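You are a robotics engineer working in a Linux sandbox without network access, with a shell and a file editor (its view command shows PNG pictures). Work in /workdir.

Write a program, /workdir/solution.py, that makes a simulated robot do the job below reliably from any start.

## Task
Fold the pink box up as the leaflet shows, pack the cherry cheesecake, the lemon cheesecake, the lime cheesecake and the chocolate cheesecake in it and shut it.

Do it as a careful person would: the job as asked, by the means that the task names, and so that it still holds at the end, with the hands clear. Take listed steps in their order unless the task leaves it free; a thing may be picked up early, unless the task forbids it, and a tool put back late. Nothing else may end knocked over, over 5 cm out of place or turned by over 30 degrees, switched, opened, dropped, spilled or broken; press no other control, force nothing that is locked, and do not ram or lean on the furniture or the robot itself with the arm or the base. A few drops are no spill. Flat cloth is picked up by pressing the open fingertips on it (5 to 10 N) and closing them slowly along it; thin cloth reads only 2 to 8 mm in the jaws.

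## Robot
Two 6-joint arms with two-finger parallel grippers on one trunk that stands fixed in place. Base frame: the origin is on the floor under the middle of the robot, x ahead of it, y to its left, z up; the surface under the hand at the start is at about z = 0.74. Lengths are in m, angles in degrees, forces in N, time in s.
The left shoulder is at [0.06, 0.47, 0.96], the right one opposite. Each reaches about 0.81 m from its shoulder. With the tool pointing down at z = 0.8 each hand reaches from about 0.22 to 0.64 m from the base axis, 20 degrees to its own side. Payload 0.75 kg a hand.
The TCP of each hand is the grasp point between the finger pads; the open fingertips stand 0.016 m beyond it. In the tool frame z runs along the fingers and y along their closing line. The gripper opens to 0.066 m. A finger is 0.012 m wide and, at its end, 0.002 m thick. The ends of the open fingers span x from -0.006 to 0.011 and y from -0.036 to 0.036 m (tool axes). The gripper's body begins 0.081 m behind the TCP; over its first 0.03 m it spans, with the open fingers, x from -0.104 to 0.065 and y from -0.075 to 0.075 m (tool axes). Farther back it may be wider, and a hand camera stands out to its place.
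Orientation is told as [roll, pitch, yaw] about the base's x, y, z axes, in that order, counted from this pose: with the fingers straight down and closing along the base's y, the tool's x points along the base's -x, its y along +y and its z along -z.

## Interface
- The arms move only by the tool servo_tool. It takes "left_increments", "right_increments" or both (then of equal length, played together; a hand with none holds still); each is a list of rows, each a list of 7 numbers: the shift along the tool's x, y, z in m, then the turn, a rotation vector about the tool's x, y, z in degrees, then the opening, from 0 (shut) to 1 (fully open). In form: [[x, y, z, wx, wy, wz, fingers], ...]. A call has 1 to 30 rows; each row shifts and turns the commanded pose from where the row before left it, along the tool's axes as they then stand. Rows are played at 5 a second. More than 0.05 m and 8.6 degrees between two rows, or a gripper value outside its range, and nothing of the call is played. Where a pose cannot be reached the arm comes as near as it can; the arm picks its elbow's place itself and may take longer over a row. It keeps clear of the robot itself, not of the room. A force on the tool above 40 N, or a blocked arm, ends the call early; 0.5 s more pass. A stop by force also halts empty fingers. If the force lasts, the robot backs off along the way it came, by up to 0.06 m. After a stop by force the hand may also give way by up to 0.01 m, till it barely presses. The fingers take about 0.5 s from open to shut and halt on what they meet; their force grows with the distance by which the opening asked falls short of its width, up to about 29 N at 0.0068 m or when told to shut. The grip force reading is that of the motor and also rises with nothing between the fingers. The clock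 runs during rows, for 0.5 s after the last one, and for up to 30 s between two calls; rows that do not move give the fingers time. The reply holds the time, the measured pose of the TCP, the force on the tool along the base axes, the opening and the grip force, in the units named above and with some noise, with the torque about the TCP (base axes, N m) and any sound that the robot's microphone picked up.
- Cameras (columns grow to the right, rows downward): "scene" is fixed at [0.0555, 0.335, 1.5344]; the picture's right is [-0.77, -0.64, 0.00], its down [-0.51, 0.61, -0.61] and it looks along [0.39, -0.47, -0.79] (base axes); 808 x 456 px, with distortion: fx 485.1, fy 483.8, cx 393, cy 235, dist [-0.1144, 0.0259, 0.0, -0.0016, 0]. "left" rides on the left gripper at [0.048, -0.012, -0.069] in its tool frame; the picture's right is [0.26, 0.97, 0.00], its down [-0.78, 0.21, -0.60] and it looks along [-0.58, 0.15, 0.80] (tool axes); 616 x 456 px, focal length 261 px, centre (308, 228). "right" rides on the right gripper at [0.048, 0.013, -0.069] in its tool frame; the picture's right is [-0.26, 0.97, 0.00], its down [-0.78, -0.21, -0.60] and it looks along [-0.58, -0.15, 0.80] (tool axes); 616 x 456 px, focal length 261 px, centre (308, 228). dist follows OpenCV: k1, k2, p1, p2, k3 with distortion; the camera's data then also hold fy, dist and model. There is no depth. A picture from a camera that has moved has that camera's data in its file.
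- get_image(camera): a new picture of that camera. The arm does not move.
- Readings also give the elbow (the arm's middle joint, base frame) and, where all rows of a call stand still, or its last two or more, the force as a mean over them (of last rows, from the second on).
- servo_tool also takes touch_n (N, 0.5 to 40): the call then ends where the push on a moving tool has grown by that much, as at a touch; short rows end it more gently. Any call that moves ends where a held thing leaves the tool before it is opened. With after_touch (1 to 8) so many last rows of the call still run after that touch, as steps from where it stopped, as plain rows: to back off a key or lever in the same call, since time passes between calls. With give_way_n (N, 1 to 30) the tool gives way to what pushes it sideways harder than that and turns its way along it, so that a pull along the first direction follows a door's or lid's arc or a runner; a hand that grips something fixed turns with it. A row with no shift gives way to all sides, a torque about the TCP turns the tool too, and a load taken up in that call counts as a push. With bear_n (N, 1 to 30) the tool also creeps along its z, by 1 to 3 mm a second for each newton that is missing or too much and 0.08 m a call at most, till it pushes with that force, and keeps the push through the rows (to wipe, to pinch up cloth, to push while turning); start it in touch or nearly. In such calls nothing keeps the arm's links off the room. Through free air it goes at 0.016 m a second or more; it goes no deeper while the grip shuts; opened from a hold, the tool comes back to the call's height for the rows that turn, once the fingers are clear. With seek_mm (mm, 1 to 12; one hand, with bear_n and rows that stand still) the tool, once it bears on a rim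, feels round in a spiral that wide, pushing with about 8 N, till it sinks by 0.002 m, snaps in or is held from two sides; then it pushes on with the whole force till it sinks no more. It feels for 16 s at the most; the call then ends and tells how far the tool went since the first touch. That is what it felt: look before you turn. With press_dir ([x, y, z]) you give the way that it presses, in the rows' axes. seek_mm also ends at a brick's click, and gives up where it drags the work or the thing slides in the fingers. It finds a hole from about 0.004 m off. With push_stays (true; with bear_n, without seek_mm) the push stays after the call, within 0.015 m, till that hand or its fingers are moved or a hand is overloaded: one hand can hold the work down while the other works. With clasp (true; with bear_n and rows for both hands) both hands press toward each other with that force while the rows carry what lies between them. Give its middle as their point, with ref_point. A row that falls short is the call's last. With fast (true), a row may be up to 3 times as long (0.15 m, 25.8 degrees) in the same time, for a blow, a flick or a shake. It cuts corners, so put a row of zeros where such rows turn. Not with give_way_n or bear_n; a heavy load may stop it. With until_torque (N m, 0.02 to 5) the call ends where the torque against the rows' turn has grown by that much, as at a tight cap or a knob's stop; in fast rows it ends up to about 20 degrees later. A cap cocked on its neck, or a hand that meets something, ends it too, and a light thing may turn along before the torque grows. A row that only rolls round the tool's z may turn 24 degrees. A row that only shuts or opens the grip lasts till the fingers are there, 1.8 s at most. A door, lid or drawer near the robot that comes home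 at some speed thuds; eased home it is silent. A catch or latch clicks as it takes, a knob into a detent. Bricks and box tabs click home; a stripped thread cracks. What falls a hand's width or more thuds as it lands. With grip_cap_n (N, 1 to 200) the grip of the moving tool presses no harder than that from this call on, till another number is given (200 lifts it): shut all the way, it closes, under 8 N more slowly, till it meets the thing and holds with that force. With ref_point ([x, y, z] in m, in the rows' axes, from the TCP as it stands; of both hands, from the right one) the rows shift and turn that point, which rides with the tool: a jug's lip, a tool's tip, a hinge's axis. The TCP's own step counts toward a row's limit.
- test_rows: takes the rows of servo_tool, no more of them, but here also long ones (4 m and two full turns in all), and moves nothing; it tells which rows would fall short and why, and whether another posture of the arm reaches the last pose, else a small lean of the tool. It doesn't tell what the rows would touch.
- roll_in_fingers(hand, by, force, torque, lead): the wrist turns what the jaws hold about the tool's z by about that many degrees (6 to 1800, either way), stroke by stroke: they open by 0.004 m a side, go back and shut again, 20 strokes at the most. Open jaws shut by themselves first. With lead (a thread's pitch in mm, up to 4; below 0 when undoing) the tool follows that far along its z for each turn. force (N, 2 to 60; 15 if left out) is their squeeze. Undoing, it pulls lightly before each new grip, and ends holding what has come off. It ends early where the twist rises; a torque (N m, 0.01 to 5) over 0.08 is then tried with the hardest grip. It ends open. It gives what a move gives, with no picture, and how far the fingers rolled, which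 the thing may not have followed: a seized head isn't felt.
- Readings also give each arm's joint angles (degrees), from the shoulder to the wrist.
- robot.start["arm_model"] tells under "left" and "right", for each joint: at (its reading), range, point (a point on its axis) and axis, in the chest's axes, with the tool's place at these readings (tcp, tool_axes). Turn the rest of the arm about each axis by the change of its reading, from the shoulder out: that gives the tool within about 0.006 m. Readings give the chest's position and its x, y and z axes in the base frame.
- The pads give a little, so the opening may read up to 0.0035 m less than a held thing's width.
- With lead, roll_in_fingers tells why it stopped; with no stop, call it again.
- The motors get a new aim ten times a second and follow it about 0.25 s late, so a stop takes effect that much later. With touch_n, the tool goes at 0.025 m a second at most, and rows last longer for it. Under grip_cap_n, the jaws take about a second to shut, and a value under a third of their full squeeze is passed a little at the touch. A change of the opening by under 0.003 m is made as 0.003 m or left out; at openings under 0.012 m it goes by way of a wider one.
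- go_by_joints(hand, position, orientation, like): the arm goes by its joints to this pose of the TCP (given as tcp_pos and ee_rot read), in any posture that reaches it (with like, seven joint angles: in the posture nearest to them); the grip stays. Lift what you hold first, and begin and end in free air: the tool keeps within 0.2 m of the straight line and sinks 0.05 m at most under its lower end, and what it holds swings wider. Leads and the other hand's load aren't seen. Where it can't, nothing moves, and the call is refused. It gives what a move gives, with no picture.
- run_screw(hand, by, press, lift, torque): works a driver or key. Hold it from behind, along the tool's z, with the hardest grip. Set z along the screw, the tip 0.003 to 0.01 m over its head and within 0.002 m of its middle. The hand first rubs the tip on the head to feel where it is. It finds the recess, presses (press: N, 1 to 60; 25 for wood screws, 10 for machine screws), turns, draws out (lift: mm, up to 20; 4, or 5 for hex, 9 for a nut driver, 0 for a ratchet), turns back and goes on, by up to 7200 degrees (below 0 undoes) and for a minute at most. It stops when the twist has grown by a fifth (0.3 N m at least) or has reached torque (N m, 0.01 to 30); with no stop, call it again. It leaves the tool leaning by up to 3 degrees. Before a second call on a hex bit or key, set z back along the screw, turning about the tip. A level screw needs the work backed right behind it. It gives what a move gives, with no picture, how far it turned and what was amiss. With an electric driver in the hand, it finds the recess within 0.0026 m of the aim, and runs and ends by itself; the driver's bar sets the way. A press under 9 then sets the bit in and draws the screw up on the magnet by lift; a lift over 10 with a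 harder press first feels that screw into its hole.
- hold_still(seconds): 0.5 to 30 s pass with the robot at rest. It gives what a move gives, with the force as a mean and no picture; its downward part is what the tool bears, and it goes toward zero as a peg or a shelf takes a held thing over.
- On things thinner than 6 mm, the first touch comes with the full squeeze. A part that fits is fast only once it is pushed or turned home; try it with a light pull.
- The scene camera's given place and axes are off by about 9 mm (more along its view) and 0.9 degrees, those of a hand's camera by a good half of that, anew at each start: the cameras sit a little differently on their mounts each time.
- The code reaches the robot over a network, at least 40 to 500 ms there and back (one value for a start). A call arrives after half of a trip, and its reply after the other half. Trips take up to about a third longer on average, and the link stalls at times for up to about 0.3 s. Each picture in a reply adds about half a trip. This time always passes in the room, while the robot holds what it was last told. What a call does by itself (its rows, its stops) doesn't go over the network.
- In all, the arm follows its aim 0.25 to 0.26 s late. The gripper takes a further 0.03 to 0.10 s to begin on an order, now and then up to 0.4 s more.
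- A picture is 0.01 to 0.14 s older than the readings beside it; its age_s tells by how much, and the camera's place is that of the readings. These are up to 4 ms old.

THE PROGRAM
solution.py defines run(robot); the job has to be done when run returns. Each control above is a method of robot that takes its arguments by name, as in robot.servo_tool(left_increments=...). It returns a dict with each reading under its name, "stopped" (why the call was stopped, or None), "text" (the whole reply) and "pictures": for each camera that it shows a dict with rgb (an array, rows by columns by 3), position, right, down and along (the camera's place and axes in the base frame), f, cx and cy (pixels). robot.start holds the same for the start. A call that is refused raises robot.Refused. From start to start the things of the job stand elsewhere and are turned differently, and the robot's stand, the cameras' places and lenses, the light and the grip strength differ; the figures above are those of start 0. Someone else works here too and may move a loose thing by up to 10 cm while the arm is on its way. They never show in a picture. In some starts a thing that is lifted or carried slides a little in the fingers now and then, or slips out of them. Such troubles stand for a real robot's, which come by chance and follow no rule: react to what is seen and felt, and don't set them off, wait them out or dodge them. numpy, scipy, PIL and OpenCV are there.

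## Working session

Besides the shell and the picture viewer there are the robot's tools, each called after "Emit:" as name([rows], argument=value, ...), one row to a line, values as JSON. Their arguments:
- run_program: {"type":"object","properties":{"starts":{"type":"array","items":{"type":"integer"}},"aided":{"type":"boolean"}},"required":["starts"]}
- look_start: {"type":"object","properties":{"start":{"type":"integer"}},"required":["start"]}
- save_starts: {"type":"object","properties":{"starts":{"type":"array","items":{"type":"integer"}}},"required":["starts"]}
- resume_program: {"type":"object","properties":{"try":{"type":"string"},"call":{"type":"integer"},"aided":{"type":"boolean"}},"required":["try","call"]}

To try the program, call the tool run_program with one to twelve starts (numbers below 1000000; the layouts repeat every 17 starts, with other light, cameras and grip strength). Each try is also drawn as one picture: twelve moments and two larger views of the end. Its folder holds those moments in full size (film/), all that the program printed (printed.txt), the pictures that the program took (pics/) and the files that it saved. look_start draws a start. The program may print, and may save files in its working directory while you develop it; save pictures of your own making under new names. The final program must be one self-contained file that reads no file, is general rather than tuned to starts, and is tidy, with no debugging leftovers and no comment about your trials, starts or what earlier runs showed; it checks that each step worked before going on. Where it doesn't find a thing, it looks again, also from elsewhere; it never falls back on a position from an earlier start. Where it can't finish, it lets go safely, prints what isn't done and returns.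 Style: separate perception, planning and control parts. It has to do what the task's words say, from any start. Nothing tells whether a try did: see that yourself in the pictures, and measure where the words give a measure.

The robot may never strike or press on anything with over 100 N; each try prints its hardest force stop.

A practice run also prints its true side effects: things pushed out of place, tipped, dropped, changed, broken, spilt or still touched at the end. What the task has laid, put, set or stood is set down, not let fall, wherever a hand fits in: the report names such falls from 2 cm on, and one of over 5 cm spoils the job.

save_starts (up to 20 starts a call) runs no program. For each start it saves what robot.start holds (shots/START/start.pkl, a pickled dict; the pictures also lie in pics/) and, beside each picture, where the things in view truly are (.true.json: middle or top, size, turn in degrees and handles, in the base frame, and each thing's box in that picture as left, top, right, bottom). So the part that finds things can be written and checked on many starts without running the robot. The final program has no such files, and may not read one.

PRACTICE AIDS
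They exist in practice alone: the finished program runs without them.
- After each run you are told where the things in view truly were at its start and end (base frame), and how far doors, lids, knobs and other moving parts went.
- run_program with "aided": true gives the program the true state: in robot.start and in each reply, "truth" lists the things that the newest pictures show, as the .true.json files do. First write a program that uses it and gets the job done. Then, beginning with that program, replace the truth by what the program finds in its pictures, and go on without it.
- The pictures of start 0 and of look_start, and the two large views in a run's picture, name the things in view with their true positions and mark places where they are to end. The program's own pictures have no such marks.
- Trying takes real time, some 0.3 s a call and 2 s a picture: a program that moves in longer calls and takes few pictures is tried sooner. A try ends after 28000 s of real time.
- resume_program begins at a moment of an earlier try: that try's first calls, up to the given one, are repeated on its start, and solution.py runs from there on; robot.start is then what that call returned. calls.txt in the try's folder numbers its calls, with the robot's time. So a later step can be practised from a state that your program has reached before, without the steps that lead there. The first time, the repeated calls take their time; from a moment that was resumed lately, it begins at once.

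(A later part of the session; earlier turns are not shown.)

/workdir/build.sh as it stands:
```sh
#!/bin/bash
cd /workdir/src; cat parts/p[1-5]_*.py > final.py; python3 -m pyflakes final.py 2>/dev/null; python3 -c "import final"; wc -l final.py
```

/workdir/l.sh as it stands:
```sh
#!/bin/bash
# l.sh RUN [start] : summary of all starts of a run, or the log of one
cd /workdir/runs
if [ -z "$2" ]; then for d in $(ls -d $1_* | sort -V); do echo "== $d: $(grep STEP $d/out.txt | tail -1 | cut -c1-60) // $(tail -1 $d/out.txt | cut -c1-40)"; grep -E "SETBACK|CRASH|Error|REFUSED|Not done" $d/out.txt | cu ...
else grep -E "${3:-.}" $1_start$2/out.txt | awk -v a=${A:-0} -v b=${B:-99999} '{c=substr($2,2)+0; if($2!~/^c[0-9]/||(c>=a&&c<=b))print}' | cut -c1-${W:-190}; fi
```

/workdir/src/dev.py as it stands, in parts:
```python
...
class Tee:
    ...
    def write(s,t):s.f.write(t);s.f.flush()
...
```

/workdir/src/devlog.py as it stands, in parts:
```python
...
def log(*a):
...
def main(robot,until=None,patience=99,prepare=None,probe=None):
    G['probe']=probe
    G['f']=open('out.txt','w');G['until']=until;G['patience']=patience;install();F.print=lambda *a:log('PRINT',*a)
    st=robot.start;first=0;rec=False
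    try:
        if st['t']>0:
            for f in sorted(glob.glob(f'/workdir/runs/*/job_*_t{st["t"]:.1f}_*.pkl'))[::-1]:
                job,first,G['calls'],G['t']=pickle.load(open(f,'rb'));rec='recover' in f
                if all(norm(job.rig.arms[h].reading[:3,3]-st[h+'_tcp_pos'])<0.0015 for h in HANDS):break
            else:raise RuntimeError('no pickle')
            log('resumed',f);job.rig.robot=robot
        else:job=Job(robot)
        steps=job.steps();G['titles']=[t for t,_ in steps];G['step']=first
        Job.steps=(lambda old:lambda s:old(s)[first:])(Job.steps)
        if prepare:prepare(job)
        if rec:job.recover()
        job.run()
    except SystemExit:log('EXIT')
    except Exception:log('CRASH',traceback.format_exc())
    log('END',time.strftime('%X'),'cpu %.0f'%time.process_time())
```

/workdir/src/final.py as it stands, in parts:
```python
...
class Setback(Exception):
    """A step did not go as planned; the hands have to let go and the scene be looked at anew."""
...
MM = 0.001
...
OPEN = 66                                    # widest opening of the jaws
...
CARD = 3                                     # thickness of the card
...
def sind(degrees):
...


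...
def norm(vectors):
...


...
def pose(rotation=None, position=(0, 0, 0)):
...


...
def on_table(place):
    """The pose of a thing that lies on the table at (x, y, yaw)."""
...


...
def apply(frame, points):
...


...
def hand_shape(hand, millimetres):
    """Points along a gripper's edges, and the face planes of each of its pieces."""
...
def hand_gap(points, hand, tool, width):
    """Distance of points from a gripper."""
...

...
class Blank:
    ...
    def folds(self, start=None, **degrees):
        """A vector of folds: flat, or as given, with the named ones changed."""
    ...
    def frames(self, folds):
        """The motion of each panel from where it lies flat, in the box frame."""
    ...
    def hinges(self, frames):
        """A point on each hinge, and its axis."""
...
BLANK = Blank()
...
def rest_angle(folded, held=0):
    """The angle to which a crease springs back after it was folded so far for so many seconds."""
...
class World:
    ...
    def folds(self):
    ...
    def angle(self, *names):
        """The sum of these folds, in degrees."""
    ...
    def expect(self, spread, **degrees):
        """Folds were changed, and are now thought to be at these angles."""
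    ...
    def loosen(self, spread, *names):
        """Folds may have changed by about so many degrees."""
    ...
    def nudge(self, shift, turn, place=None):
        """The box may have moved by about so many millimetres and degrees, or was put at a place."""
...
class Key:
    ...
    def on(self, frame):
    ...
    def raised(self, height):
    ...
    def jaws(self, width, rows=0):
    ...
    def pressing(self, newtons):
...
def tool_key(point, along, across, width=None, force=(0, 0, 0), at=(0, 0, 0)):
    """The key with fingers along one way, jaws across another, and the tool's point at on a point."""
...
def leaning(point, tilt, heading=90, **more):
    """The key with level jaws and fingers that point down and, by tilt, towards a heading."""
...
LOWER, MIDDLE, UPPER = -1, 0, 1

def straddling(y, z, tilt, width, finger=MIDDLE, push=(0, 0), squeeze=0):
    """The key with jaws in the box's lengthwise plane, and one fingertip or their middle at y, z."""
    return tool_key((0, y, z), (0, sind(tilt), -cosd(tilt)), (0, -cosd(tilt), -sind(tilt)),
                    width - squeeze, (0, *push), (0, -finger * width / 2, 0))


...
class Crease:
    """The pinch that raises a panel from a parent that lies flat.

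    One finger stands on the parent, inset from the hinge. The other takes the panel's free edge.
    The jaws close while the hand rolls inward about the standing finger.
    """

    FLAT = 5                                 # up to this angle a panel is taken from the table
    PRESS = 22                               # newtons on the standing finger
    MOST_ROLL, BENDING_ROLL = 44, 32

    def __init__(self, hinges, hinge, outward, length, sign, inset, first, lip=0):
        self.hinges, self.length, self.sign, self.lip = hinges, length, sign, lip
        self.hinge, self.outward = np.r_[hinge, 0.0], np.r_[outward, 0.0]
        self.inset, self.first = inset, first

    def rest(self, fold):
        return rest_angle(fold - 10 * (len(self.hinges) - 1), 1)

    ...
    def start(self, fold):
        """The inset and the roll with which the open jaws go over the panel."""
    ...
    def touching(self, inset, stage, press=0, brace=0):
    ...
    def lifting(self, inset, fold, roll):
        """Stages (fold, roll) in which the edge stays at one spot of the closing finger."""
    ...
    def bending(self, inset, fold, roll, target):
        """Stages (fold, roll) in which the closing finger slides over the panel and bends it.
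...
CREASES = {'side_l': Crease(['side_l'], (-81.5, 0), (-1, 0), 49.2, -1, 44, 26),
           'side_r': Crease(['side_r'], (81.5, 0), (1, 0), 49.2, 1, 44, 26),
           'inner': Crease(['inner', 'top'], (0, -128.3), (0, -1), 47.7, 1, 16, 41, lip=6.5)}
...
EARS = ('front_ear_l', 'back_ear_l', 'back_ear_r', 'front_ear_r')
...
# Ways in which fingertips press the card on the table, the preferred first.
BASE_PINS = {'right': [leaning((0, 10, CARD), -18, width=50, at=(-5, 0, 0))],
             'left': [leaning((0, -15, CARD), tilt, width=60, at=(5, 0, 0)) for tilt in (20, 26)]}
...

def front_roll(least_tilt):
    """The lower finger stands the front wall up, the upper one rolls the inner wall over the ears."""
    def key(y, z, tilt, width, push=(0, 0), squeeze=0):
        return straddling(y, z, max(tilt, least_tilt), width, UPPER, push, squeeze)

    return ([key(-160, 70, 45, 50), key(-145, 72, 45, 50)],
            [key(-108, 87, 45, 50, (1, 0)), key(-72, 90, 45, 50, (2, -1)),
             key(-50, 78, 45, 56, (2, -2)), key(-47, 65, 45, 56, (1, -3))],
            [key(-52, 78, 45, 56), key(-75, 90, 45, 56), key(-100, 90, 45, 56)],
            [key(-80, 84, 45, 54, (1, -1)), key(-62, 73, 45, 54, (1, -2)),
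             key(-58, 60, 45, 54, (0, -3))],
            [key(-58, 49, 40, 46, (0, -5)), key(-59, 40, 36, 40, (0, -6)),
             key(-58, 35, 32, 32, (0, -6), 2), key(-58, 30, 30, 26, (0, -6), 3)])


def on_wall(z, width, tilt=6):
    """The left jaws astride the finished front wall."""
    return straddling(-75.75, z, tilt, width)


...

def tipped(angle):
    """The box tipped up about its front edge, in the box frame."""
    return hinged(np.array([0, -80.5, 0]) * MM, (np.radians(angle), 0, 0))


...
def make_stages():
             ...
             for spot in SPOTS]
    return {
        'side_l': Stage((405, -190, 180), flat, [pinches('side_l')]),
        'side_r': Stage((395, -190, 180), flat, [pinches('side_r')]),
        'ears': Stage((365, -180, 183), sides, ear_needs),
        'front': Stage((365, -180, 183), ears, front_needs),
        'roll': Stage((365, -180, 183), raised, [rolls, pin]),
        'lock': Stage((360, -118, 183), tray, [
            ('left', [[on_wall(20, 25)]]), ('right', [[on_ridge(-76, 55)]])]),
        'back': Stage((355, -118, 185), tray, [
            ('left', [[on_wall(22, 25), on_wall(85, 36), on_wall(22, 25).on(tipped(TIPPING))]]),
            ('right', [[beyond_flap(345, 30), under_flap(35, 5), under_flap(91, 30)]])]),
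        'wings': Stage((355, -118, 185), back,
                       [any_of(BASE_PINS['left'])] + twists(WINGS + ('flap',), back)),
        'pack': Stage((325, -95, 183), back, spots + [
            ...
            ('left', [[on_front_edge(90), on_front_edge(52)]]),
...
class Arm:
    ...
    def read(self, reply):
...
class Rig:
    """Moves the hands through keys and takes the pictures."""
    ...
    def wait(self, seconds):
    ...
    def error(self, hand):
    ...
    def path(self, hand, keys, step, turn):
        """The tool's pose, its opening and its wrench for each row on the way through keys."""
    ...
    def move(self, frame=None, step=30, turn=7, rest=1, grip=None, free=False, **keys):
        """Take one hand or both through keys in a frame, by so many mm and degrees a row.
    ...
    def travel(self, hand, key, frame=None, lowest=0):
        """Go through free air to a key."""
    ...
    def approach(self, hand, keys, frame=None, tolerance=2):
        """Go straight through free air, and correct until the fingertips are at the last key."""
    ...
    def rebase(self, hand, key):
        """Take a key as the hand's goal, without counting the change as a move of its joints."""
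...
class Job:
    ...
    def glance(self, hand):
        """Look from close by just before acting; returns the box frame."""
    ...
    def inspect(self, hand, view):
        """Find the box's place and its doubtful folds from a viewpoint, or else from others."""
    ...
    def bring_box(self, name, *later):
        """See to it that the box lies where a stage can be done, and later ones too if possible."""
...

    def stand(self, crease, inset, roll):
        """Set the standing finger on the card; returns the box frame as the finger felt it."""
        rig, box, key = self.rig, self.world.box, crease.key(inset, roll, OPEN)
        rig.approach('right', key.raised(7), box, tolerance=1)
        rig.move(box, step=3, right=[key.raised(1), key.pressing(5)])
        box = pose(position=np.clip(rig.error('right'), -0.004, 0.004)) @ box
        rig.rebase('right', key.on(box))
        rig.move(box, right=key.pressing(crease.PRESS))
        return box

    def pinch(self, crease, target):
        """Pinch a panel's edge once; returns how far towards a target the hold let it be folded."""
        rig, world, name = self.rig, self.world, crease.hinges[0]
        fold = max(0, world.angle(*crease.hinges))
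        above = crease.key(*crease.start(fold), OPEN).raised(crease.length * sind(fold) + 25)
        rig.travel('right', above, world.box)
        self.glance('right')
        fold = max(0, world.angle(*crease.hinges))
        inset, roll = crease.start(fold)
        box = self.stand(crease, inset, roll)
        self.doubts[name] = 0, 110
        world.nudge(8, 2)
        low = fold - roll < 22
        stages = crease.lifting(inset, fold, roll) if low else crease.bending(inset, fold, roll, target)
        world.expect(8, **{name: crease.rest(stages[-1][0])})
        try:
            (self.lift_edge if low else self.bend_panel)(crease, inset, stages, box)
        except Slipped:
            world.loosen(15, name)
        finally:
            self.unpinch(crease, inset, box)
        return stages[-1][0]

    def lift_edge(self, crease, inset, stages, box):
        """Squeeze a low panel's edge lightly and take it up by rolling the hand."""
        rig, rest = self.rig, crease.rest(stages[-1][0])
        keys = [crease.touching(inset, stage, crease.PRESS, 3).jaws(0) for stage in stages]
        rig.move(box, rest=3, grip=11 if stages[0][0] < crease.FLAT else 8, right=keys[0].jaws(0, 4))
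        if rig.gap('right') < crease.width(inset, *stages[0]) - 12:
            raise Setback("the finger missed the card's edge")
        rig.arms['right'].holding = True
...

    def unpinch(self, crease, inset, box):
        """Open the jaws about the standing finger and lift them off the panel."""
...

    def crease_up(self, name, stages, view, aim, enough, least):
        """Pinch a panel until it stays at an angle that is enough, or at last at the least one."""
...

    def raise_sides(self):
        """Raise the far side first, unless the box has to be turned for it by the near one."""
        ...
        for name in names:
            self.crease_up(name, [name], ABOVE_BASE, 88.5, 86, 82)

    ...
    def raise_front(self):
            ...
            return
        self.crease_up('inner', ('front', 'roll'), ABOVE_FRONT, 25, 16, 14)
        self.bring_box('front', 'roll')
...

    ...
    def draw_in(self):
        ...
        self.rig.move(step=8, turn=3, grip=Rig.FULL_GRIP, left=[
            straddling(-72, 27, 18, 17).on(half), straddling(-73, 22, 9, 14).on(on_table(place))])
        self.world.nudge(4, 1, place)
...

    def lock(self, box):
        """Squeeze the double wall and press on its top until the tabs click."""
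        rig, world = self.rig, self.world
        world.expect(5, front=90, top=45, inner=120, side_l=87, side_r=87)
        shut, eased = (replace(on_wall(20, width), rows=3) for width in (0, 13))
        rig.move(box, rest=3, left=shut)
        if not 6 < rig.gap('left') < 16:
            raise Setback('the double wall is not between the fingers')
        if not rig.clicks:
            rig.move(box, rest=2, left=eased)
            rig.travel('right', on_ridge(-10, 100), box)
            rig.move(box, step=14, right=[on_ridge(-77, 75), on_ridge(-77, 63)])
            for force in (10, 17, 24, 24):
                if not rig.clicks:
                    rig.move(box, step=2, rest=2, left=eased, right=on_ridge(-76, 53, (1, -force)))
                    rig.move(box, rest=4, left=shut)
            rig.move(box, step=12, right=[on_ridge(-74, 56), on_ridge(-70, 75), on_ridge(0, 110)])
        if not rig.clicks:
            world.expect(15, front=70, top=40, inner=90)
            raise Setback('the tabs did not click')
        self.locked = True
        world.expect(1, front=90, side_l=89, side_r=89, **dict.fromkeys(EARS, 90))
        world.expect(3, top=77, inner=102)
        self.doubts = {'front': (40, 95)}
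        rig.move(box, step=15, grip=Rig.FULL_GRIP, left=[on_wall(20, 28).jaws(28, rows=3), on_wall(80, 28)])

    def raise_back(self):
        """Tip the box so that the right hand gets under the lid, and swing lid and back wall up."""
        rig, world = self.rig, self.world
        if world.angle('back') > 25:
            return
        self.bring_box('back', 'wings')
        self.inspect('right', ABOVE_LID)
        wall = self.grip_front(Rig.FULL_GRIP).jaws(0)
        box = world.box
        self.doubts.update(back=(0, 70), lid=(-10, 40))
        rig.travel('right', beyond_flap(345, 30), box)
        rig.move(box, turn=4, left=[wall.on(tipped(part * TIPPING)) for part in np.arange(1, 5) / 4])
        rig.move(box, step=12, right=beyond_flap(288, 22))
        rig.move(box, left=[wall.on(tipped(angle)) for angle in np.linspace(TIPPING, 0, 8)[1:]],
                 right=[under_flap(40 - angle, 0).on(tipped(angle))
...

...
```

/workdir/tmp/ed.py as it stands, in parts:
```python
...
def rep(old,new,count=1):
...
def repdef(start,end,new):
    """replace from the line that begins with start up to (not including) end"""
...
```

```bash
cd /workdir; cp -r src/parts tmp/parts_051; cat > tmp/e1.py <<'EOF'
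from ed import *
rep('''def straddling(y, z, tilt, width, finger=MIDDLE, push=(0, 0), squeeze=0):
    """The key with jaws in the box's lengthwise plane, and one fingertip or their middle at y, z."""
    return tool_key((0, y, z),''','''def straddling(y, z, tilt, width, finger=MIDDLE, push=(0, 0), squeeze=0, x=0):
    """The key with jaws in the box's lengthwise plane, and one fingertip or their middle at y, z."""
    return tool_key((x, y, z),''')
rep('''BASE_PINS = {'right': [leaning((0, 10, CARD), -18''','''BASE_PINS = {'right': [leaning((15, 10, CARD), -18''')
rep('''def front_roll(least_tilt):''','''ASIDE = 30                                   # the left hand's x on the front wall; it leaves room


def front_roll(least_tilt):''')
rep('''UPPER, push, squeeze)
''','''UPPER, push, squeeze, ASIDE)
''')
repdef('def on_wall(','def tipped(','''def on_wall(z, width, tilt=6, x=0):
    """The left jaws astride the finished front wall."""
    return straddling(-75.75, z, tilt, width, x=x)


def backing_wall(force):
    """The left jaws astride the half-closed front wall, the outer fingertip against it."""
    return straddling(-80.5, 28, 8, 22, LOWER, (force, -force / 5), x=ASIDE)


def on_inner_wall(y, z, force=0):
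    """The right fingertips inside the box, beside the left hand, pointing at the inner wall."""
    return leaning((-38, y, z), 50, -85, width=0, force=(0, -force, force / 8), at=(-5, 0, 0))


def on_ridge(y, z, force=0):
    """The right fingers' flank on the front wall's top, beside the left hand."""
    return leaning((-45, y, z), 68, -82, width=0, at=(8.5, 0, -10)).pressing(force)


''')
rep('''            ('left', [[on_wall(20, 25)]]), ('right', [[on_ridge(-76, 55)]])]),''','''            ('left', [[on_wall(20, 25, x=ASIDE)]]),
            ('right', [[on_ridge(-76, 55), on_inner_wall(-70, 20)]])]),''')
rep('''            straddling(-72, 27, 18, 17).on(half), straddling(-73, 22, 9, 14).on(on_table(place))])''','''            straddling(-72, 27, 18, 17, x=ASIDE).on(half),
            straddling(-73, 22, 9, 14, x=ASIDE).on(on_table(place))])''')
repdef('    def lock(self, box):','    def raise_back(','''    def lock(self, box):
        """Close the double wall and drive its tabs into their slots."""
        rig, world = self.rig, self.world
        world.expect(5, front=90, top=45, inner=120, side_l=87, side_r=87)
        self.squeeze_wall(box, 0)
        if not rig.clicks and 13 < rig.gap('left') < 25:
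            self.push_inner_wall(box)
        if not rig.clicks and 6 < rig.gap('left') < 14:
            self.press_ridge(box)
        if not rig.clicks:
            world.expect(15, front=70, top=40, inner=90)
            raise Setback('the tabs did not click')
        self.locked = True
        world.expect(1, front=90, side_l=89, side_r=89, **dict.fromkeys(EARS, 90))
        world.expect(3, top=77, inner=102)
        self.doubts = {'front': (40, 95)}
        wide = on_wall(20, 28, x=ASIDE)
        rig.move(box, step=15, left=[wide.jaws(28, rows=3), wide.raised(60)])

    def squeeze_wall(self, box, width, press=0, **more):
        key = on_wall(20, width, x=ASIDE).jaws(width, rows=3).pressing(press)
        self.rig.move(box, step=2, rest=3, left=key, **more)

    def push_inner_wall(self, box):
        """Push the inner wall shut from inside when its tabs have run aground on the base."""
        rig = self.rig
        rig.move(box, left=backing_wall(0))
        rig.travel('right', on_inner_wall(-10, 85), box)
        rig.approach('right', on_inner_wall(-48, 21), box)
        rig.move(box, step=4, left=backing_wall(3), right=on_inner_wall(-60, 20, 3))
        rig.move(box, step=2, rest=3, left=backing_wall(18), right=on_inner_wall(-70, 23, 18))
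        self.squeeze_wall(box, 0, right=on_inner_wall(-70, 22, 3))
        rig.move(box, step=12, right=[on_inner_wall(-55, 28), on_inner_wall(-10, 85)])

    def press_ridge(self, box):
        """Press on the closed wall's top, with the jaws just tight enough to guide the tabs."""
        rig = self.rig
        rig.travel('right', on_ridge(-10, 100), box)
        rig.move(box, step=14, right=[on_ridge(-77, 75), on_ridge(-77, 62)])
        for force, width in ((14, 7), (24, 7), (24, 0), (24, 9), (24, 0)):
            if not rig.clicks:
                self.squeeze_wall(box, width, 8, right=on_ridge(-76, 53, force))
        rig.move(box, step=12, right=[on_ridge(-76, 56), on_ridge(-70, 75), on_ridge(0, 110)])

''')
# sides
rep('''    PRESS = 22                               # newtons on the standing finger
''','''    LIFTING_PRESS, BENDING_PRESS = 21, 14    # newtons on the standing finger
''')
rep('''    def rest(self, fold):
        return rest_angle(fold - 10 * (len(self.hinges) - 1), 1)''','''    def rest(self, fold, held=1):
        return rest_angle(fold - 10 * (len(self.hinges) - 1), held)''')
repdef('    def stand(self','    def unpinch(','''    def stand(self, crease, inset, roll):
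        """Set the standing finger on the card; returns the box frame as the finger felt it."""
        rig, box, key = self.rig, self.world.box, crease.key(inset, roll, OPEN)
        rig.approach('right', key.raised(7), box, tolerance=1)
        rig.move(box, step=3, right=[key.raised(1), key.pressing(5)])
        box = pose(position=np.clip(rig.error('right'), -0.004, 0.004)) @ box
        rig.rebase('right', key.on(box))
        return box

    def pinch(self, crease, target):
        """Pinch a panel's edge once, and fold it as far towards a target as the hold allows."""
        rig, world, name = self.rig, self.world, crease.hinges[0]
        fold = max(0, world.angle(*crease.hinges))
        above = crease.key(*crease.start(fold), OPEN).raised(crease.length * sind(fold) + 25)
        rig.travel('right', above, world.box)
        self.glance('right')
        fold = max(0, world.angle(*crease.hinges))
        inset, roll = crease.start(fold)
        box = self.stand(crease, inset, roll)
        self.doubts[name] = 0, 110
        world.nudge(8, 2)
        try:
            if fold - roll < 22:
                self.lift_edge(crease, inset, crease.lifting(inset, fold, roll), box)
            else:
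                stages = crease.bending(inset, fold, roll, target)
                self.bend_panel(crease, inset, stages, box, 30 if stages[-1][0] == target else 1)
        except Slipped:
            world.loosen(15, name)
        finally:
            self.unpinch(crease, inset, box)

    def lift_edge(self, crease, inset, stages, box):
        """Squeeze a low panel's edge lightly and take it up by rolling the hand."""
        rig, rest, press = self.rig, crease.rest(stages[-1][0]), crease.LIFTING_PRESS
        self.world.expect(8, **{crease.hinges[0]: rest})
        keys = [crease.touching(inset, stage, press, 3).jaws(0) for stage in stages]
        rig.move(box, right=rig.goal['right'].pressing(press))
        rig.move(box, rest=3, grip=11 if stages[0][0] < crease.FLAT else 8, right=keys[0].jaws(0, 4))
        if rig.gap('right') < crease.width(inset, *stages[0]) - 12:
            raise Setback("the finger missed the card's edge")
        rig.arms['right'].holding = True
        rig.move(box, rest=4, right=keys[1:])
        rig.arms['right'].holding = False
        rig.move(box, right=[crease.touching(inset, stage, 16, 2).jaws(0)
                             for stage in stages[::-2] if stage[0] > rest])

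    def bend_panel(self, crease, inset, stages, box, held):
        """Close the jaws over a panel, hold it there for so many seconds and ease it back."""
        rig, rest, press = self.rig, crease.rest(stages[-1][0], held), crease.BENDING_PRESS
        self.world.expect(8, **{crease.hinges[0]: rest})
        keys = [replace(rig.goal['right'].pressing(press), rows=3)]
        for fold, roll in stages:
            key, over = crease.touching(inset, (fold, roll), press, 2), fold - roll - 85
            keys.append(key.jaws(key.width - np.clip(1 + over / 10, 1, 1.5)))
        rig.move(box, turn=4, grip=Rig.FULL_GRIP, right=keys)
        rig.wait(held)
        back = [stage for stage in stages[-3::-2] if stage[0] > rest] or stages[:1]
        rig.move(box, right=[crease.touching(inset, stage, 9) for stage in back])

''')
repdef('    def crease_up(','    def raise_sides(','''    def crease_up(self, name, stages, view, target, enough, least):
        """Pinch a panel until it stays at an angle that is enough, or at last at the least one."""
        crease = CREASES[name]
        for pinches in range(8):
            if self.world.angle(*crease.hinges) > (enough if pinches < 5 else least):
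                return
            self.bring_box(*stages)
            self.pinch(crease, target)
            self.inspect('right', view)
        raise Setback('the panel does not stay up')

''')
rep("ABOVE_BASE, 88.5, 86, 82)","ABOVE_BASE, 143, 81, 76)")
rep("ABOVE_FRONT, 25, 16, 14)","ABOVE_FRONT, 60, 16, 14)")
EOF
cd tmp; python3 e1.py; cd ..; ./build.sh; cat > tmp/g1.py <<'EOF'
import sys;sys.path.insert(0,'/workdir/src')
from final import *
def gap(l,r):
    pl=apply(l.pose,hand_shape('left',round(l.width))[0]);pr=apply(r.pose,hand_shape('right',round(r.width))[0])
    a=hand_gap(pl,'right',r.pose,r.width*MM);b=hand_gap(pr,'left',l.pose,l.width*MM)
    fr=BLANK.frames(BLANK.folds(side_l=88,side_r=88,front=90,top=80,inner=100,**dict.fromkeys(EARS,90)))
    far=norm(pr-r.tip)>0.03
    c=BLANK.gap(fr,pr[far])
    return 'hands %.0f at %s / %.0f at %s; card %.0f at %s low %.0f'%(a.min()*1e3,(pl[a.argmin()]*1e3).round(),b.min()*1e3,(pr[b.argmin()]*1e3).round(),c.min()*1e3,(pr[far][c.argmin()]*1e3).round(),pr[far][:,2].min()*1e3)
print('old',gap(on_wall(20,13),leaning((-55,-77,63),68,-90,width=0,at=(8.5,0,-10))))
for z in (75,62,53):print(z,gap(on_wall(20,9,x=ASIDE),on_ridge(-77,z)))
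for y,z in((-10,85),(-30,50),(-48,21),(-70,21)):print(y,z,gap(backing_wall(0),on_inner_wall(y,z)),'|',gap(on_wall(20,9,x=ASIDE),on_inner_wall(y,z))[:40])
print(gap(front_roll(30)[-1][-1],BASE_PINS['right'][0]))
EOF
python3 tmp/g1.py
```

```text
2493 final.py
old hands 1 at [-26. -11. 124.] / 2 at [-21.  -9. 128.]; card 13 at [-71. -49.  64.] low 40
75 hands 11 at [  4. -13. 137.] / 11 at [ -7.  -3. 140.]; card 24 at [-58.  30.  60.] low 52
62 hands 9 at [ 14. -12. 132.] / 10 at [  6.  -2. 127.]; card 12 at [-71. -40.  64.] low 39
53 hands 9 at [  4. -11. 124.] / 9 at [  6.  -2. 118.]; card 5 at [-77. -28.  55.] low 30
-10 85 hands 27 at [  4. -11. 148.] / 25 at [-20.  17. 129.]; card 36 at [-45.  96.  86.] low 86 | hands 29 at [  4. -11. 124.] / 26 at [-2
-30 50 hands 23 at [  4. -14. 173.] / 21 at [-17.  -2. 192.]; card 1 at [-45.  76.  51.] low 51 | hands 24 at [  4. -11. 124.] / 21 at [-1
-48 21 hands 19 at [  4. -41. 169.] / 20 at [-17. -29. 173.]; card -1 at [-36.  76.  36.] low 22 | hands 20 at [  4. -29. 160.] / 20 at [-1
-70 21 hands 11 at [-54. -66. 170.] / 12 at [-62. -55. 173.]; card 6 at [-76.  10.  53.] low 22 | hands 13 at [-27. -69. 174.] / 14 at [-6
hands 30 at [  9. -66.  83.] / 35 at [ 13. -22. 123.]; card 10 at [46. 18. 13.] low 13
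```

```bash
cd /workdir; cat > tmp/e1.py <<'EOF'
from ed import *
rep("straddling(-80.5, 28, 8, 22,","straddling(-80.5, 28, 12, 22,")
rep("leaning((-38, y, z), 50, -85,","leaning((-38, y, z), 48, -87,")
rep("leaning((-45, y, z), 68, -82, width=0, at=(8.5, 0, -10))","leaning((-42, y, z), 68, -80, width=0, at=(7.5, 0, -7))")
rep("on_wall(20, width, x=ASIDE).jaws","on_wall(20, width, 8, ASIDE).jaws")
rep("wide = on_wall(20, 28, x=ASIDE)","wide = on_wall(20, 28, 8, ASIDE)")
rep("on_wall(20, 25, x=ASIDE)","on_wall(20, 25, 8, ASIDE)")
rep('''        rig.travel('right', on_inner_wall(-10, 85), box)
        rig.approach('right', on_inner_wall(-48, 21), box)''','''        rig.travel('right', on_inner_wall(-10, 100), box)
        rig.approach('right', [on_inner_wall(-52, 70), on_inner_wall(-54, 22)], box)''')
rep("right=[on_inner_wall(-55, 28), on_inner_wall(-10, 85)])","right=[\n            on_inner_wall(-58, 26), on_inner_wall(-52, 70), on_inner_wall(-10, 100)])")
rep("on_ridge(-77, 75), on_ridge(-77, 62)","on_ridge(-76, 75), on_ridge(-76, 62)")
rep("on_ridge(-76, 53, force)","on_ridge(-75, 53, force)")
rep("on_ridge(-76, 56), on_ridge(-70","on_ridge(-75, 56), on_ridge(-70")
EOF
cd tmp; python3 e1.py; cd ..; ./build.sh; sed -i '/^print\|^for /d' tmp/g1.py; cat >> tmp/g1.py <<'EOF'
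L=on_wall(20,9,8,ASIDE)
for z in (75,62,53):print(z,gap(L,on_ridge(-76,z)))
for y,z in((-10,100),(-30,85),(-52,70),(-53,50),(-54,22),(-70,21)):print(y,z,gap(backing_wall(0),on_inner_wall(y,z)),'|',gap(L,on_inner_wall(y,z))[:9])
EOF
python3 tmp/g1.py; cd tmp; python3 t3.py "[0,2,10,15]"
```

```text
2494 final.py
75 hands 18 at [-80. -68. 133.] / 17 at [-67. -53. 118.]; card 23 at [-59.  33.  60.] low 52
62 hands 17 at [ 14. -16. 134.] / 17 at [ -7.   2. 127.]; card 13 at [-70. -37.  64.] low 39
53 hands 15 at [  4. -15. 126.] / 16 at [ -7.   2. 118.]; card 5 at [-76. -25.  55.] low 30
-10 100 hands 29 at [  4. -17. 141.] / 27 at [-23.   9. 134.]; card 53 at [-42.  96. 105.] low 105 | hands 30 
-30 85 hands 20 at [  4. -17. 141.] / 18 at [-15.   1. 141.]; card 39 at [-42.  76.  90.] low 90 | hands 20 
-52 70 hands 13 at [  4. -17. 141.] / 15 at [-10.  -1. 140.]; card 24 at [-42.  54.  75.] low 75 | hands 13 
-53 50 hands 19 at [  4. -38. 174.] / 20 at [-16. -31. 193.]; card 13 at [-42.  61.  62.] low 55 | hands 14 
-54 22 hands 19 at [  4. -51. 171.] / 19 at [-16. -41. 175.]; card 5 at [-20.  70.  41.] low 27 | hands 19 
-70 21 hands 15 at [-54. -76. 171.] / 16 at [-16. -57. 174.]; card 9 at [-73.  10.  56.] low 26 | hands 12 
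0 side_l ok side_r ok ears(365 -180 183|21) front ok roll ok lock(362 -120 183|34) back ok wings ok pack(325 -83 183|17) 1s
2 side_l ok side_r ok ears(350 -216 183|6) front ok roll ok lock(345 -116 183|20) back ok wings(325 -118 192|13) pack(310 -107 183|8) 8s
10 side_l ok side_r ok ears*(410 -228 183|13) front*(320 -240 197|7) roll(365 -192 176|14) lock(369 -140 176|10) back*(385 -118 199|7) wings(325 -142 192|15) pack(295 -131 190|-6) 26s
15 side_l(360 -190 205|-9) side_r(395 -202 180|23) ears ok front(335 -216 183|9) roll ok lock(330 -116 183|31) back ok wings(325 -118 192|13) pack(310 -95 183|14) 9s
```

```bash
cd /workdir; cat > solution.py <<'EOF'
import sys;sys.path.insert(0,'/workdir/src')
import devlog
def run(robot):devlog.main(robot,patience=0,probe='roll_front|lock|raise_back$')
EOF
```

```text
(no output)
```

Emit:
resume_program(try="051_start0", call=250, aided=true)

```text
start 0: the program ran to its end; ended at 588 s after 0 calls; force stops 1, the hardest at 40 N; side effects: cake box is still touched; picture: runs/052_start0/film.png
truly, at the start (base frame, m): pink box middle [0.458, -0.188, 0.741], turned 162.0 degrees; cherry cheesecake middle [0.305, 0.167, 0.762], turned -110.0 degrees; pink box inside top [0.457, -0.19, 0.743], turned 162.0 degrees; lemon cheesecake middle [0.381, 0.141, 0.762], turned -60.0 degrees; lime cheesecake middle [0.456, 0.114, 0.762], turned -10.0 degrees; chocolate cheesecake middle [0.532, 0.087, 0.762], turned 40.0 degrees; cake board middle [0.418, 0.127, 0.745], turned -110.0 degrees; pink box right side middle [0.357, -0.155, 0.741], turned to -0.0 degrees (shut 90.0, open 0.0); pink box right back ear middle [0.325, -0.253, 0.741], turned to 0.0 degrees (shut 90.0, open 0.0); pink box back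 wall middle [0.425, -0.287, 0.741], turned to -0.0 degrees (shut 90.0, open 0.0); pink box right front ear middle [0.39, -0.055, 0.741], turned to -0.0 degrees (shut 90.0, open 0.0); pink box front wall middle [0.491, -0.09, 0.741], turned to -0.0 degrees (shut 90.0, open 0.0); pink box inner wall middle [0.508, -0.037, 0.741], turned to 0.0 degrees (shut 90.0, open 0.0); pink box right lid wing middle [0.302, -0.353, 0.741], turned to 0.0 degrees (shut 90.0, open 0.0); pink box wall top middle [0.499, -0.063, 0.741], turned to -0.0 degrees (shut 90.0, open 0.0); pink box lid middle [0.394, -0.38, 0.741], turned to 0.0 degrees (shut 90.0, open 0.0)
truly, at the end (base frame, m): pink box middle [0.364, -0.201, 0.741], turned -176.0 degrees; pink box inside top [0.364, -0.202, 0.743], turned -176.0 degrees; lime cheesecake middle [0.456, 0.114, 0.762], turned -10.0 degrees; chocolate cheesecake middle [0.532, 0.087, 0.762], turned 40.0 degrees; pink box right back ear middle [0.313, -0.28, 0.769], turned to 91.1 degrees (shut 90.0, open 0.0); pink box right side middle [0.28, -0.207, 0.766], turned to 83.9 degrees (shut 90.0, open 0.0); pink box left back ear middle [0.427, -0.272, 0.769], turned to 89.4 degrees (shut 90.0, open 0.0); pink box left side middle [0.449, -0.194, 0.766], turned to 82.7 degrees (shut 90.0, open 0.0); pink box back wall middle [0.372, -0.304, 0.741], turned to 0.1 degrees (shut 90.0, open 0.0); pink box right front ear middle [0.304, -0.128, 0.769], turned to 88.4 degrees (shut 90.0, open 0.0); pink box left front ear middle [0.414, -0.119, 0.77], turned to 85.5 degrees (shut 90.0, open 0.0); pink box front wall middle [0.357, -0.103, 0.758], turned to 40.6 degrees (shut 90.0, open 0.0); pink box wall top middle [0.356, -0.083, 0.776], turned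 to 18.3 degrees (shut 90.0, open 0.0); pink box inner wall middle [0.355, -0.07, 0.801], turned to 3.7 degrees (shut 90.0, open 0.0); pink box lid middle [0.379, -0.402, 0.742], turned to -0.1 degrees (shut 90.0, open 0.0); pink box right lid wing middle [0.284, -0.413, 0.742], turned to 0.1 degrees (shut 90.0, open 0.0)
truly, parts that move: pink box right side turns from 90 (shut) to 0 (open) degrees: -0 at the start, -0 to 148.3 on the way, 83.9 at the end; pink box right back ear turns from 90 (shut) to 0 (open) degrees: 0 at the start, -26.9 to 156 on the way, 91.1 at the end; pink box back wall turns from 90 (shut) to 0 (open) degrees: -0 at the start, -1.3 to 0.2 on the way, 0.1 at the end; pink box right front ear turns from 90 (shut) to 0 (open) degrees: -0 at the start, -26.6 to 151.7 on the way, 88.4 at the end; pink box front wall turns from 90 (shut) to 0 (open) degrees: -0 at the start, -2.1 to 82.2 on the way, 40.6 at the end; pink box inner wall turns from 90 (shut) to 0 (open) degrees: 0 at the start, 0 to 15.1 on the way, 3.7 at the end; pink box right lid wing turns from 90 (shut) to 0 (open) degrees: 0 at the start, 0 to 0.2 on the way, 0.1 at the end; pink box wall top turns from 90 (shut) to 0 (open) degrees: -0 at the start, -0.4 to 40.1 on the way, 18.3 at the end
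```

Emit:
resume_program(try="051_start4", call=307, aided=true)

```text
start 4: the program ran to its end; ended at 579 s after 0 calls; force stops 0; side effects: cake box is still touched; picture: runs/053_start4/film.png
truly, at the start (base frame, m): pink box middle [0.416, -0.178, 0.741], turned -168.0 degrees; cherry cheesecake middle [0.618, 0.057, 0.762], turned 82.0 degrees; pink box inside top [0.417, -0.18, 0.743], turned -168.0 degrees; lemon cheesecake middle [0.539, 0.069, 0.762], turned 132.0 degrees; lime cheesecake middle [0.459, 0.08, 0.762], turned -178.0 degrees; chocolate cheesecake middle [0.38, 0.091, 0.762], turned -128.0 degrees; pink box right side middle [0.313, -0.2, 0.741], turned to -0.0 degrees (shut 90.0, open 0.0); pink box inner wall middle [0.383, -0.022, 0.741], turned to 0.0 degrees (shut 90.0, open 0.0); pink box right back ear middle [0.334, -0.301, 0.741], turned to 0.0 degrees (shut 90.0, open 0.0); cake board middle [0.499, 0.074, 0.745], turned 82.0 degrees; pink box back wall middle [0.438, -0.279, 0.741], turned to -0.0 degrees (shut 90.0, open 0.0); pink box wall top middle [0.389, -0.049, 0.741], turned to -0.0 degrees (shut 90.0, open 0.0); pink box right front ear middle [0.291, -0.097, 0.741], turned to -0.0 degrees (shut 90.0, open 0.0); pink box front wall middle [0.395, -0.076, 0.741], turned to -0.0 degrees (shut 90.0, open 0.0); pink box left side middle [0.52, -0.156, 0.741], turned to -0.0 degrees (shut 90.0, open 0.0); pink box right lid wing middle [0.365, -0.399, 0.741], turned to 0.0 degrees (shut 90.0, open 0.0)
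truly, at the end (base frame, m): pink box middle [0.368, -0.194, 0.741], turned -176.0 degrees; cherry cheesecake middle [0.618, 0.057, 0.762], turned 82.0 degrees; pink box inside top [0.368, -0.196, 0.743], turned -176.0 degrees; lemon cheesecake middle [0.539, 0.069, 0.762], turned 132.0 degrees; lime cheesecake middle [0.459, 0.08, 0.762], turned -178.0 degrees; chocolate cheesecake middle [0.38, 0.091, 0.762], turned -128.0 degrees; pink box right back ear middle [0.315, -0.273, 0.77], turned to 90.5 degrees (shut 90.0, open 0.0); pink box right side middle [0.283, -0.199, 0.766], turned to 80.9 degrees (shut 90.0, open 0.0); pink box left back ear middle [0.43, -0.266, 0.769], turned to 89.1 degrees (shut 90.0, open 0.0); pink box left side middle [0.452, -0.188, 0.766], turned to 82.7 degrees (shut 90.0, open 0.0); pink box back wall middle [0.374, -0.297, 0.741], turned to 0.1 degrees (shut 90.0, open 0.0); pink box right front ear middle [0.307, -0.12, 0.77], turned to 87.2 degrees (shut 90.0, open 0.0); pink box left front ear middle [0.418, -0.112, 0.77], turned to 84.4 degrees (shut 90.0, open 0.0); pink box front wall middle [0.362, -0.095, 0.757], turned to 37.7 degrees (shut 90.0, open 0.0); pink box wall top middle [0.36, -0.074, 0.774], turned to 3.6 degrees (shut 90.0, open 0.0); pink box inner wall middle [0.359, -0.06, 0.797], turned to 20.0 degrees (shut 90.0, open 0.0)
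truly, parts that move: pink box right side turns from 90 (shut) to 0 (open) degrees: -0 at the start, -0 to 149.9 on the way, 80.9 at the end; pink box inner wall turns from 90 (shut) to 0 (open) degrees: 0 at the start, -0.1 to 43.7 on the way, 20 at the end; pink box right back ear turns from 90 (shut) to 0 (open) degrees: 0 at the start, -32.2 to 156 on the way, 90.5 at the end; pink box back wall turns from 90 (shut) to 0 (open) degrees: -0 at the start, -1.2 to 0.3 on the way, 0.1 at the end; pink box wall top turns from 90 (shut) to 0 (open) degrees: -0 at the start, -0.4 to 15.3 on the way, 3.6 at the end; pink box right front ear turns from 90 (shut) to 0 (open) degrees: -0 at the start, -31.9 to 151 on the way, 87.2 at the end; pink box front wall turns from 90 (shut) to 0 (open) degrees: -0 at the start, -1.3 to 78.2 on the way, 37.7 at the end; pink box left side turns from 90 (shut) to 0 (open) degrees: -0 at the start, -0 to 145.7 on the way, 82.7 at the end
```

```bash
cd /workdir; ls -d runs/05*
```

```text
runs/050_start4
runs/051_start0
runs/051_start10
runs/051_start12
runs/051_start15
runs/051_start2
runs/051_start4
runs/051_start5
runs/051_start8
runs/052_start0
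runs/053_start4
```

```bash
cd /workdir; cat runs/052_start0/out.txt | tail -12; cat runs/053_start4/out.txt | tail -4
```

```text
   0 c0 CRASH Traceback (most recent call last):
  File "/workdir/src/devlog.py", line 115, in main
    else:raise RuntimeError('no pickle')
         ^^^^^^^^^^^^^^^^^^^^^^^^^^^^^^^
RuntimeError: no pickle

   0 c0 END 07:48:50 cpu 1
         ^^^^^^^^^^^^^^^^^^^^^^^^^^^^^^^
RuntimeError: no pickle

   0 c0 END 08:03:24 cpu 1
```

```bash
cd /workdir; ls runs/051_start0/job* runs/051_start4/job*; python3 - <<'EOF'
s=open('src/devlog.py').read()
s=s.replace("""            for f in sorted(glob.glob(f'/workdir/runs/*/job_*_t{st["t"]:.1f}_*.pkl'))[::-1]:
""","""            log('start t',st['t'],st['left_tcp_pos'],st['right_tcp_pos'])
            near=lambda f:abs(float(f.split('_t')[-1].split('_')[0])-st['t'])
            for f in sorted((f for f in sorted(glob.glob('/workdir/runs/*_'+os.getcwd().split('_')[-1]+'/job_*.pkl'))[::-1] if near(f)<5),key=near):
""").replace("<0.0015 for h","<0.003 for h")
open('src/devlog.py','w').write(s)
EOF
tail -3 runs/052_start0/calls.txt; sed -n 249,251p runs/051_start0/calls.txt | cut -c1-150
```

```text
runs/051_start0/job_c0000_t0.0_step.pkl
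runs/051_start0/job_c0010_t21.0_step.pkl
runs/051_start0/job_c0064_t128.5_recover.pkl
runs/051_start0/job_c0159_t326.9_step.pkl
runs/051_start0/job_c0212_t488.3_step.pkl
runs/051_start0/job_c0250_t586.8_step.pkl
runs/051_start0/job_c0270_t628.7_recover.pkl
runs/051_start4/job_c0000_t0.0_step.pkl
runs/051_start4/job_c0010_t16.2_step.pkl
runs/051_start4/job_c0185_t304.2_step.pkl
runs/051_start4/job_c0227_t414.0_recover.pkl
runs/051_start4/job_c0247_t465.6_step.pkl
runs/051_start4/job_c0307_t578.7_step.pkl
runs/051_start4/job_c0347_t642.3_recover.pkl
248 582.6 s servo_tool
249 586.8 s servo_tool
250 587.2 s get_image
249 586.8 s servo_tool
250 587.2 s get_image
251 592.6 s servo_tool
```

Emit:
resume_program(try="051_start0", call=250, aided=true)

```text
start 0: the program ran to its end; ended at 651 s after 29 calls; force stops 0; side effects: cake box front is still touched; cake box inner is still touched; picture: runs/054_start0/film.png
truly, at the start (base frame, m): pink box middle [0.458, -0.188, 0.741], turned 162.0 degrees; cherry cheesecake middle [0.305, 0.167, 0.762], turned -110.0 degrees; pink box inside top [0.457, -0.19, 0.743], turned 162.0 degrees; lemon cheesecake middle [0.381, 0.141, 0.762], turned -60.0 degrees; lime cheesecake middle [0.456, 0.114, 0.762], turned -10.0 degrees; chocolate cheesecake middle [0.532, 0.087, 0.762], turned 40.0 degrees; cake board middle [0.418, 0.127, 0.745], turned -110.0 degrees; pink box right side middle [0.357, -0.155, 0.741], turned to -0.0 degrees (shut 90.0, open 0.0); pink box right back ear middle [0.325, -0.253, 0.741], turned to 0.0 degrees (shut 90.0, open 0.0); pink box back wall middle [0.425, -0.287, 0.741], turned to -0.0 degrees (shut 90.0, open 0.0); pink box right front ear middle [0.39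, -0.055, 0.741], turned to -0.0 degrees (shut 90.0, open 0.0); pink box front wall middle [0.491, -0.09, 0.741], turned to -0.0 degrees (shut 90.0, open 0.0); pink box inner wall middle [0.508, -0.037, 0.741], turned to 0.0 degrees (shut 90.0, open 0.0); pink box right lid wing middle [0.302, -0.353, 0.741], turned to 0.0 degrees (shut 90.0, open 0.0); pink box wall top middle [0.499, -0.063, 0.741], turned to -0.0 degrees (shut 90.0, open 0.0); pink box lid middle [0.394, -0.38, 0.741], turned to 0.0 degrees (shut 90.0, open 0.0)
truly, at the end (base frame, m): pink box middle [0.362, -0.118, 0.746], turned -174.0 degrees; pink box inside top [0.362, -0.12, 0.747], turned -174.0 degrees; lime cheesecake middle [0.456, 0.114, 0.762], turned -10.0 degrees; chocolate cheesecake middle [0.532, 0.087, 0.762], turned 40.0 degrees; pink box right front ear middle [0.303, -0.048, 0.773], turned to 89.5 degrees (shut 90.0, open 0.0); pink box wall top middle [0.356, -0.041, 0.794], turned to 95.8 degrees (shut 90.0, open 0.0); pink box front wall middle [0.355, -0.039, 0.77], turned to 88.6 degrees (shut 90.0, open 0.0); pink box inner wall middle [0.356, -0.056, 0.772], turned to 59.0 degrees (shut 90.0, open 0.0); pink box left side middle [0.444, -0.109, 0.766], turned to 89.9 degrees (shut 90.0, open 0.0); pink box right side middle [0.282, -0.127, 0.774], turned to 89.9 degrees (shut 90.0, open 0.0); pink box left back ear middle [0.425, -0.188, 0.767], turned to 89.2 degrees (shut 90.0, open 0.0); pink box right back ear middle [0.317, -0.198, 0.773], turned to 91.0 degrees (shut 90.0, open 0.0); pink box back wall middle [0.373, -0.221, 0.746], turned to 0.7 degrees (shut 90.0, open 0.0); cake board middle [0.418, 0.127, 0.745], turned -110.0 degrees; pink box lid middle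 [0.384, -0.319, 0.748], turned to 0.4 degrees (shut 90.0, open 0.0); pink box left lid wing middle [0.479, -0.312, 0.743], turned to 0.4 degrees (shut 90.0, open 0.0)
truly, parts that move: pink box right side turns from 90 (shut) to 0 (open) degrees: -0 at the start, -0 to 90 on the way, 89.9 at the end; pink box right back ear turns from 90 (shut) to 0 (open) degrees: 0 at the start, 0 to 91.1 on the way, 91 at the end; pink box back wall turns from 90 (shut) to 0 (open) degrees: -0 at the start, -0 to 0.7 on the way, 0.7 at the end; pink box right front ear turns from 90 (shut) to 0 (open) degrees: -0 at the start, -0 to 95.4 on the way, 89.5 at the end; pink box front wall turns from 90 (shut) to 0 (open) degrees: -0 at the start, -0 to 90.5 on the way, 88.6 at the end; pink box inner wall turns from 90 (shut) to 0 (open) degrees: 0 at the start, 0 to 64.5 on the way, 59 at the end; pink box right lid wing turns from 90 (shut) to 0 (open) degrees: 0 at the start, 0 to 0.1 on the way, 0.1 at the end; pink box wall top turns from 90 (shut) to 0 (open) degrees: -0 at the start, -0 to 97.5 on the way, 95.8 at the end
```

```bash
cd /workdir; W=150 ./l.sh 054 0 | sed 's/roll_front.//' | grep -v "  r tip\|travel"
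```

```text
   0 c0 start t 587.2 [0.3554, -0.0616, 0.9336] [0.3605, -0.2122, 0.7545]
 587 c250 resumed /workdir/runs/051_start0/job_c0250_t586.8_step.pkl
 587 c250 STEP roll the inner wall over the ears 08:07:29 cpu 1
 591 c251     m pin.release r tip [0 6 86] err [-1 -0 -3] F [1 0 -4] w50.0 sq0
 591 c252       probe sR84 sL83 bR91 bL89 fR88 fL86 F41 T18 I4
 593 c254   see pin.glance r ok 138/162 s0.003 c8195 0.2s E[360 -202 183] sR84 sL83 bR90 bL89 fR89 fL87 F42 I21 | T[364 -201 184] OFF I4 T1
 596 c255     m pin.approach r tip [15 6 12] err [-0 0 -2] F [-0 0 3] w50.0 sq0
 598 c256     m pin r tip [14 5 5] err [-1 0 0] F [-3 1 21] w49.6 sq0
 598 c257       probe sR84 sL83 bR91 bL89 fR88 fL86 F40 T18 I4
 604 c259   see glance l ok 83/101 s0.003 c1742 0.3s E[359 -201 183] sR84 sL83 bR90 bL89 fR89 fL87 F41 I24 | T[364 -200 184] OFF I4 T18
 607 c260     m approach l tip [30 -163 55] err [0 0 1] F [3 -4 2] w50.0 sq0
 614 c261     m l tip [30 -63 48] err [-0 3 2] F [2 -3 6] w56.4 sq1
 614 c262       probe sR84 sL83 bR91 bL89 fR95 F90 T54 I15
 617 c263     m l tip [29 -121 66] err [-1 -1 -4] F [-3 5 -4] w55.8 sq0
 617 c264       probe sR84 sL83 bR91 bL89 fR89 F61 T31 I5
 622 c265     m l tip [29 -75 43] err [-1 3 2] F [2 -3 7] w53.6 sq2
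 622 c266       probe sR84 sL84 bR91 bL89 fR93 F88 T60 I12
 626 c267     m l tip [27 -71 22] err [-3 -2 -2] F [4 -13 12] w24.3 sq7
 626 c268       probe sR90 sL90 bR91 bL89 fR90 F89 T98 I54
 630 c269     m release r tip [14 7 88] err [-0 1 -1] F [0 1 -3] w50.0 sq0
 630 c270       probe sR90 sL90 bR91 bL89 fR90 F89 T97 I56
 630 c270   station ['lock'] [355 -118 183] 40 0.1s
 634 c271     m draw_in l tip [30 -155 25] err [-0 2 3] F [-2 4 -2] w18.0 sq16
 634 c272       probe sR90 sL90 bR91 bL89 fR90 F89 T96 I64
 637 c273     m lock.squeeze_wall l tip [28 -72 25] err [-2 4 5] F [3 -7 8] w17.7 sq29
 637 c274       probe sR90 sL90 bR91 bL89 fR90 F89 T95 I64
 639 c275     m lock.push_inner_wall l tip [29 -69 26] err [-1 0 -4] F [-4 8 -2] w22.6 sq3
 639 c276       probe sR90 sL90 bR91 bL89 fR90 F89 T96 I60
 650 c278   ! push_inner_wall.approach.play stopped in row 9 (left hand): the held thing left the tool; the commanded pose is now the measured one
 650 c278 REFUSED go_by_joints was refused: it found no way there; nothing moved
 650 c278     m lock.push_inner_wall.approach r tip [-39 -52 21] err [-1 -2 3] F [-2 -1 -1] w0.0 sq22
 650 c278 SETBACK roll the inner wall over the ears : go_by_joints was refused: it found no way there; nothing moved @ 2253 lock:2278 push_
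 650 c278 PRINT roll the inner wall over the ears: go_by_joints was refused: it found no way there; nothing moved
 650 c278 EXIT
 650 c278 END 08:09:40 cpu 3
```

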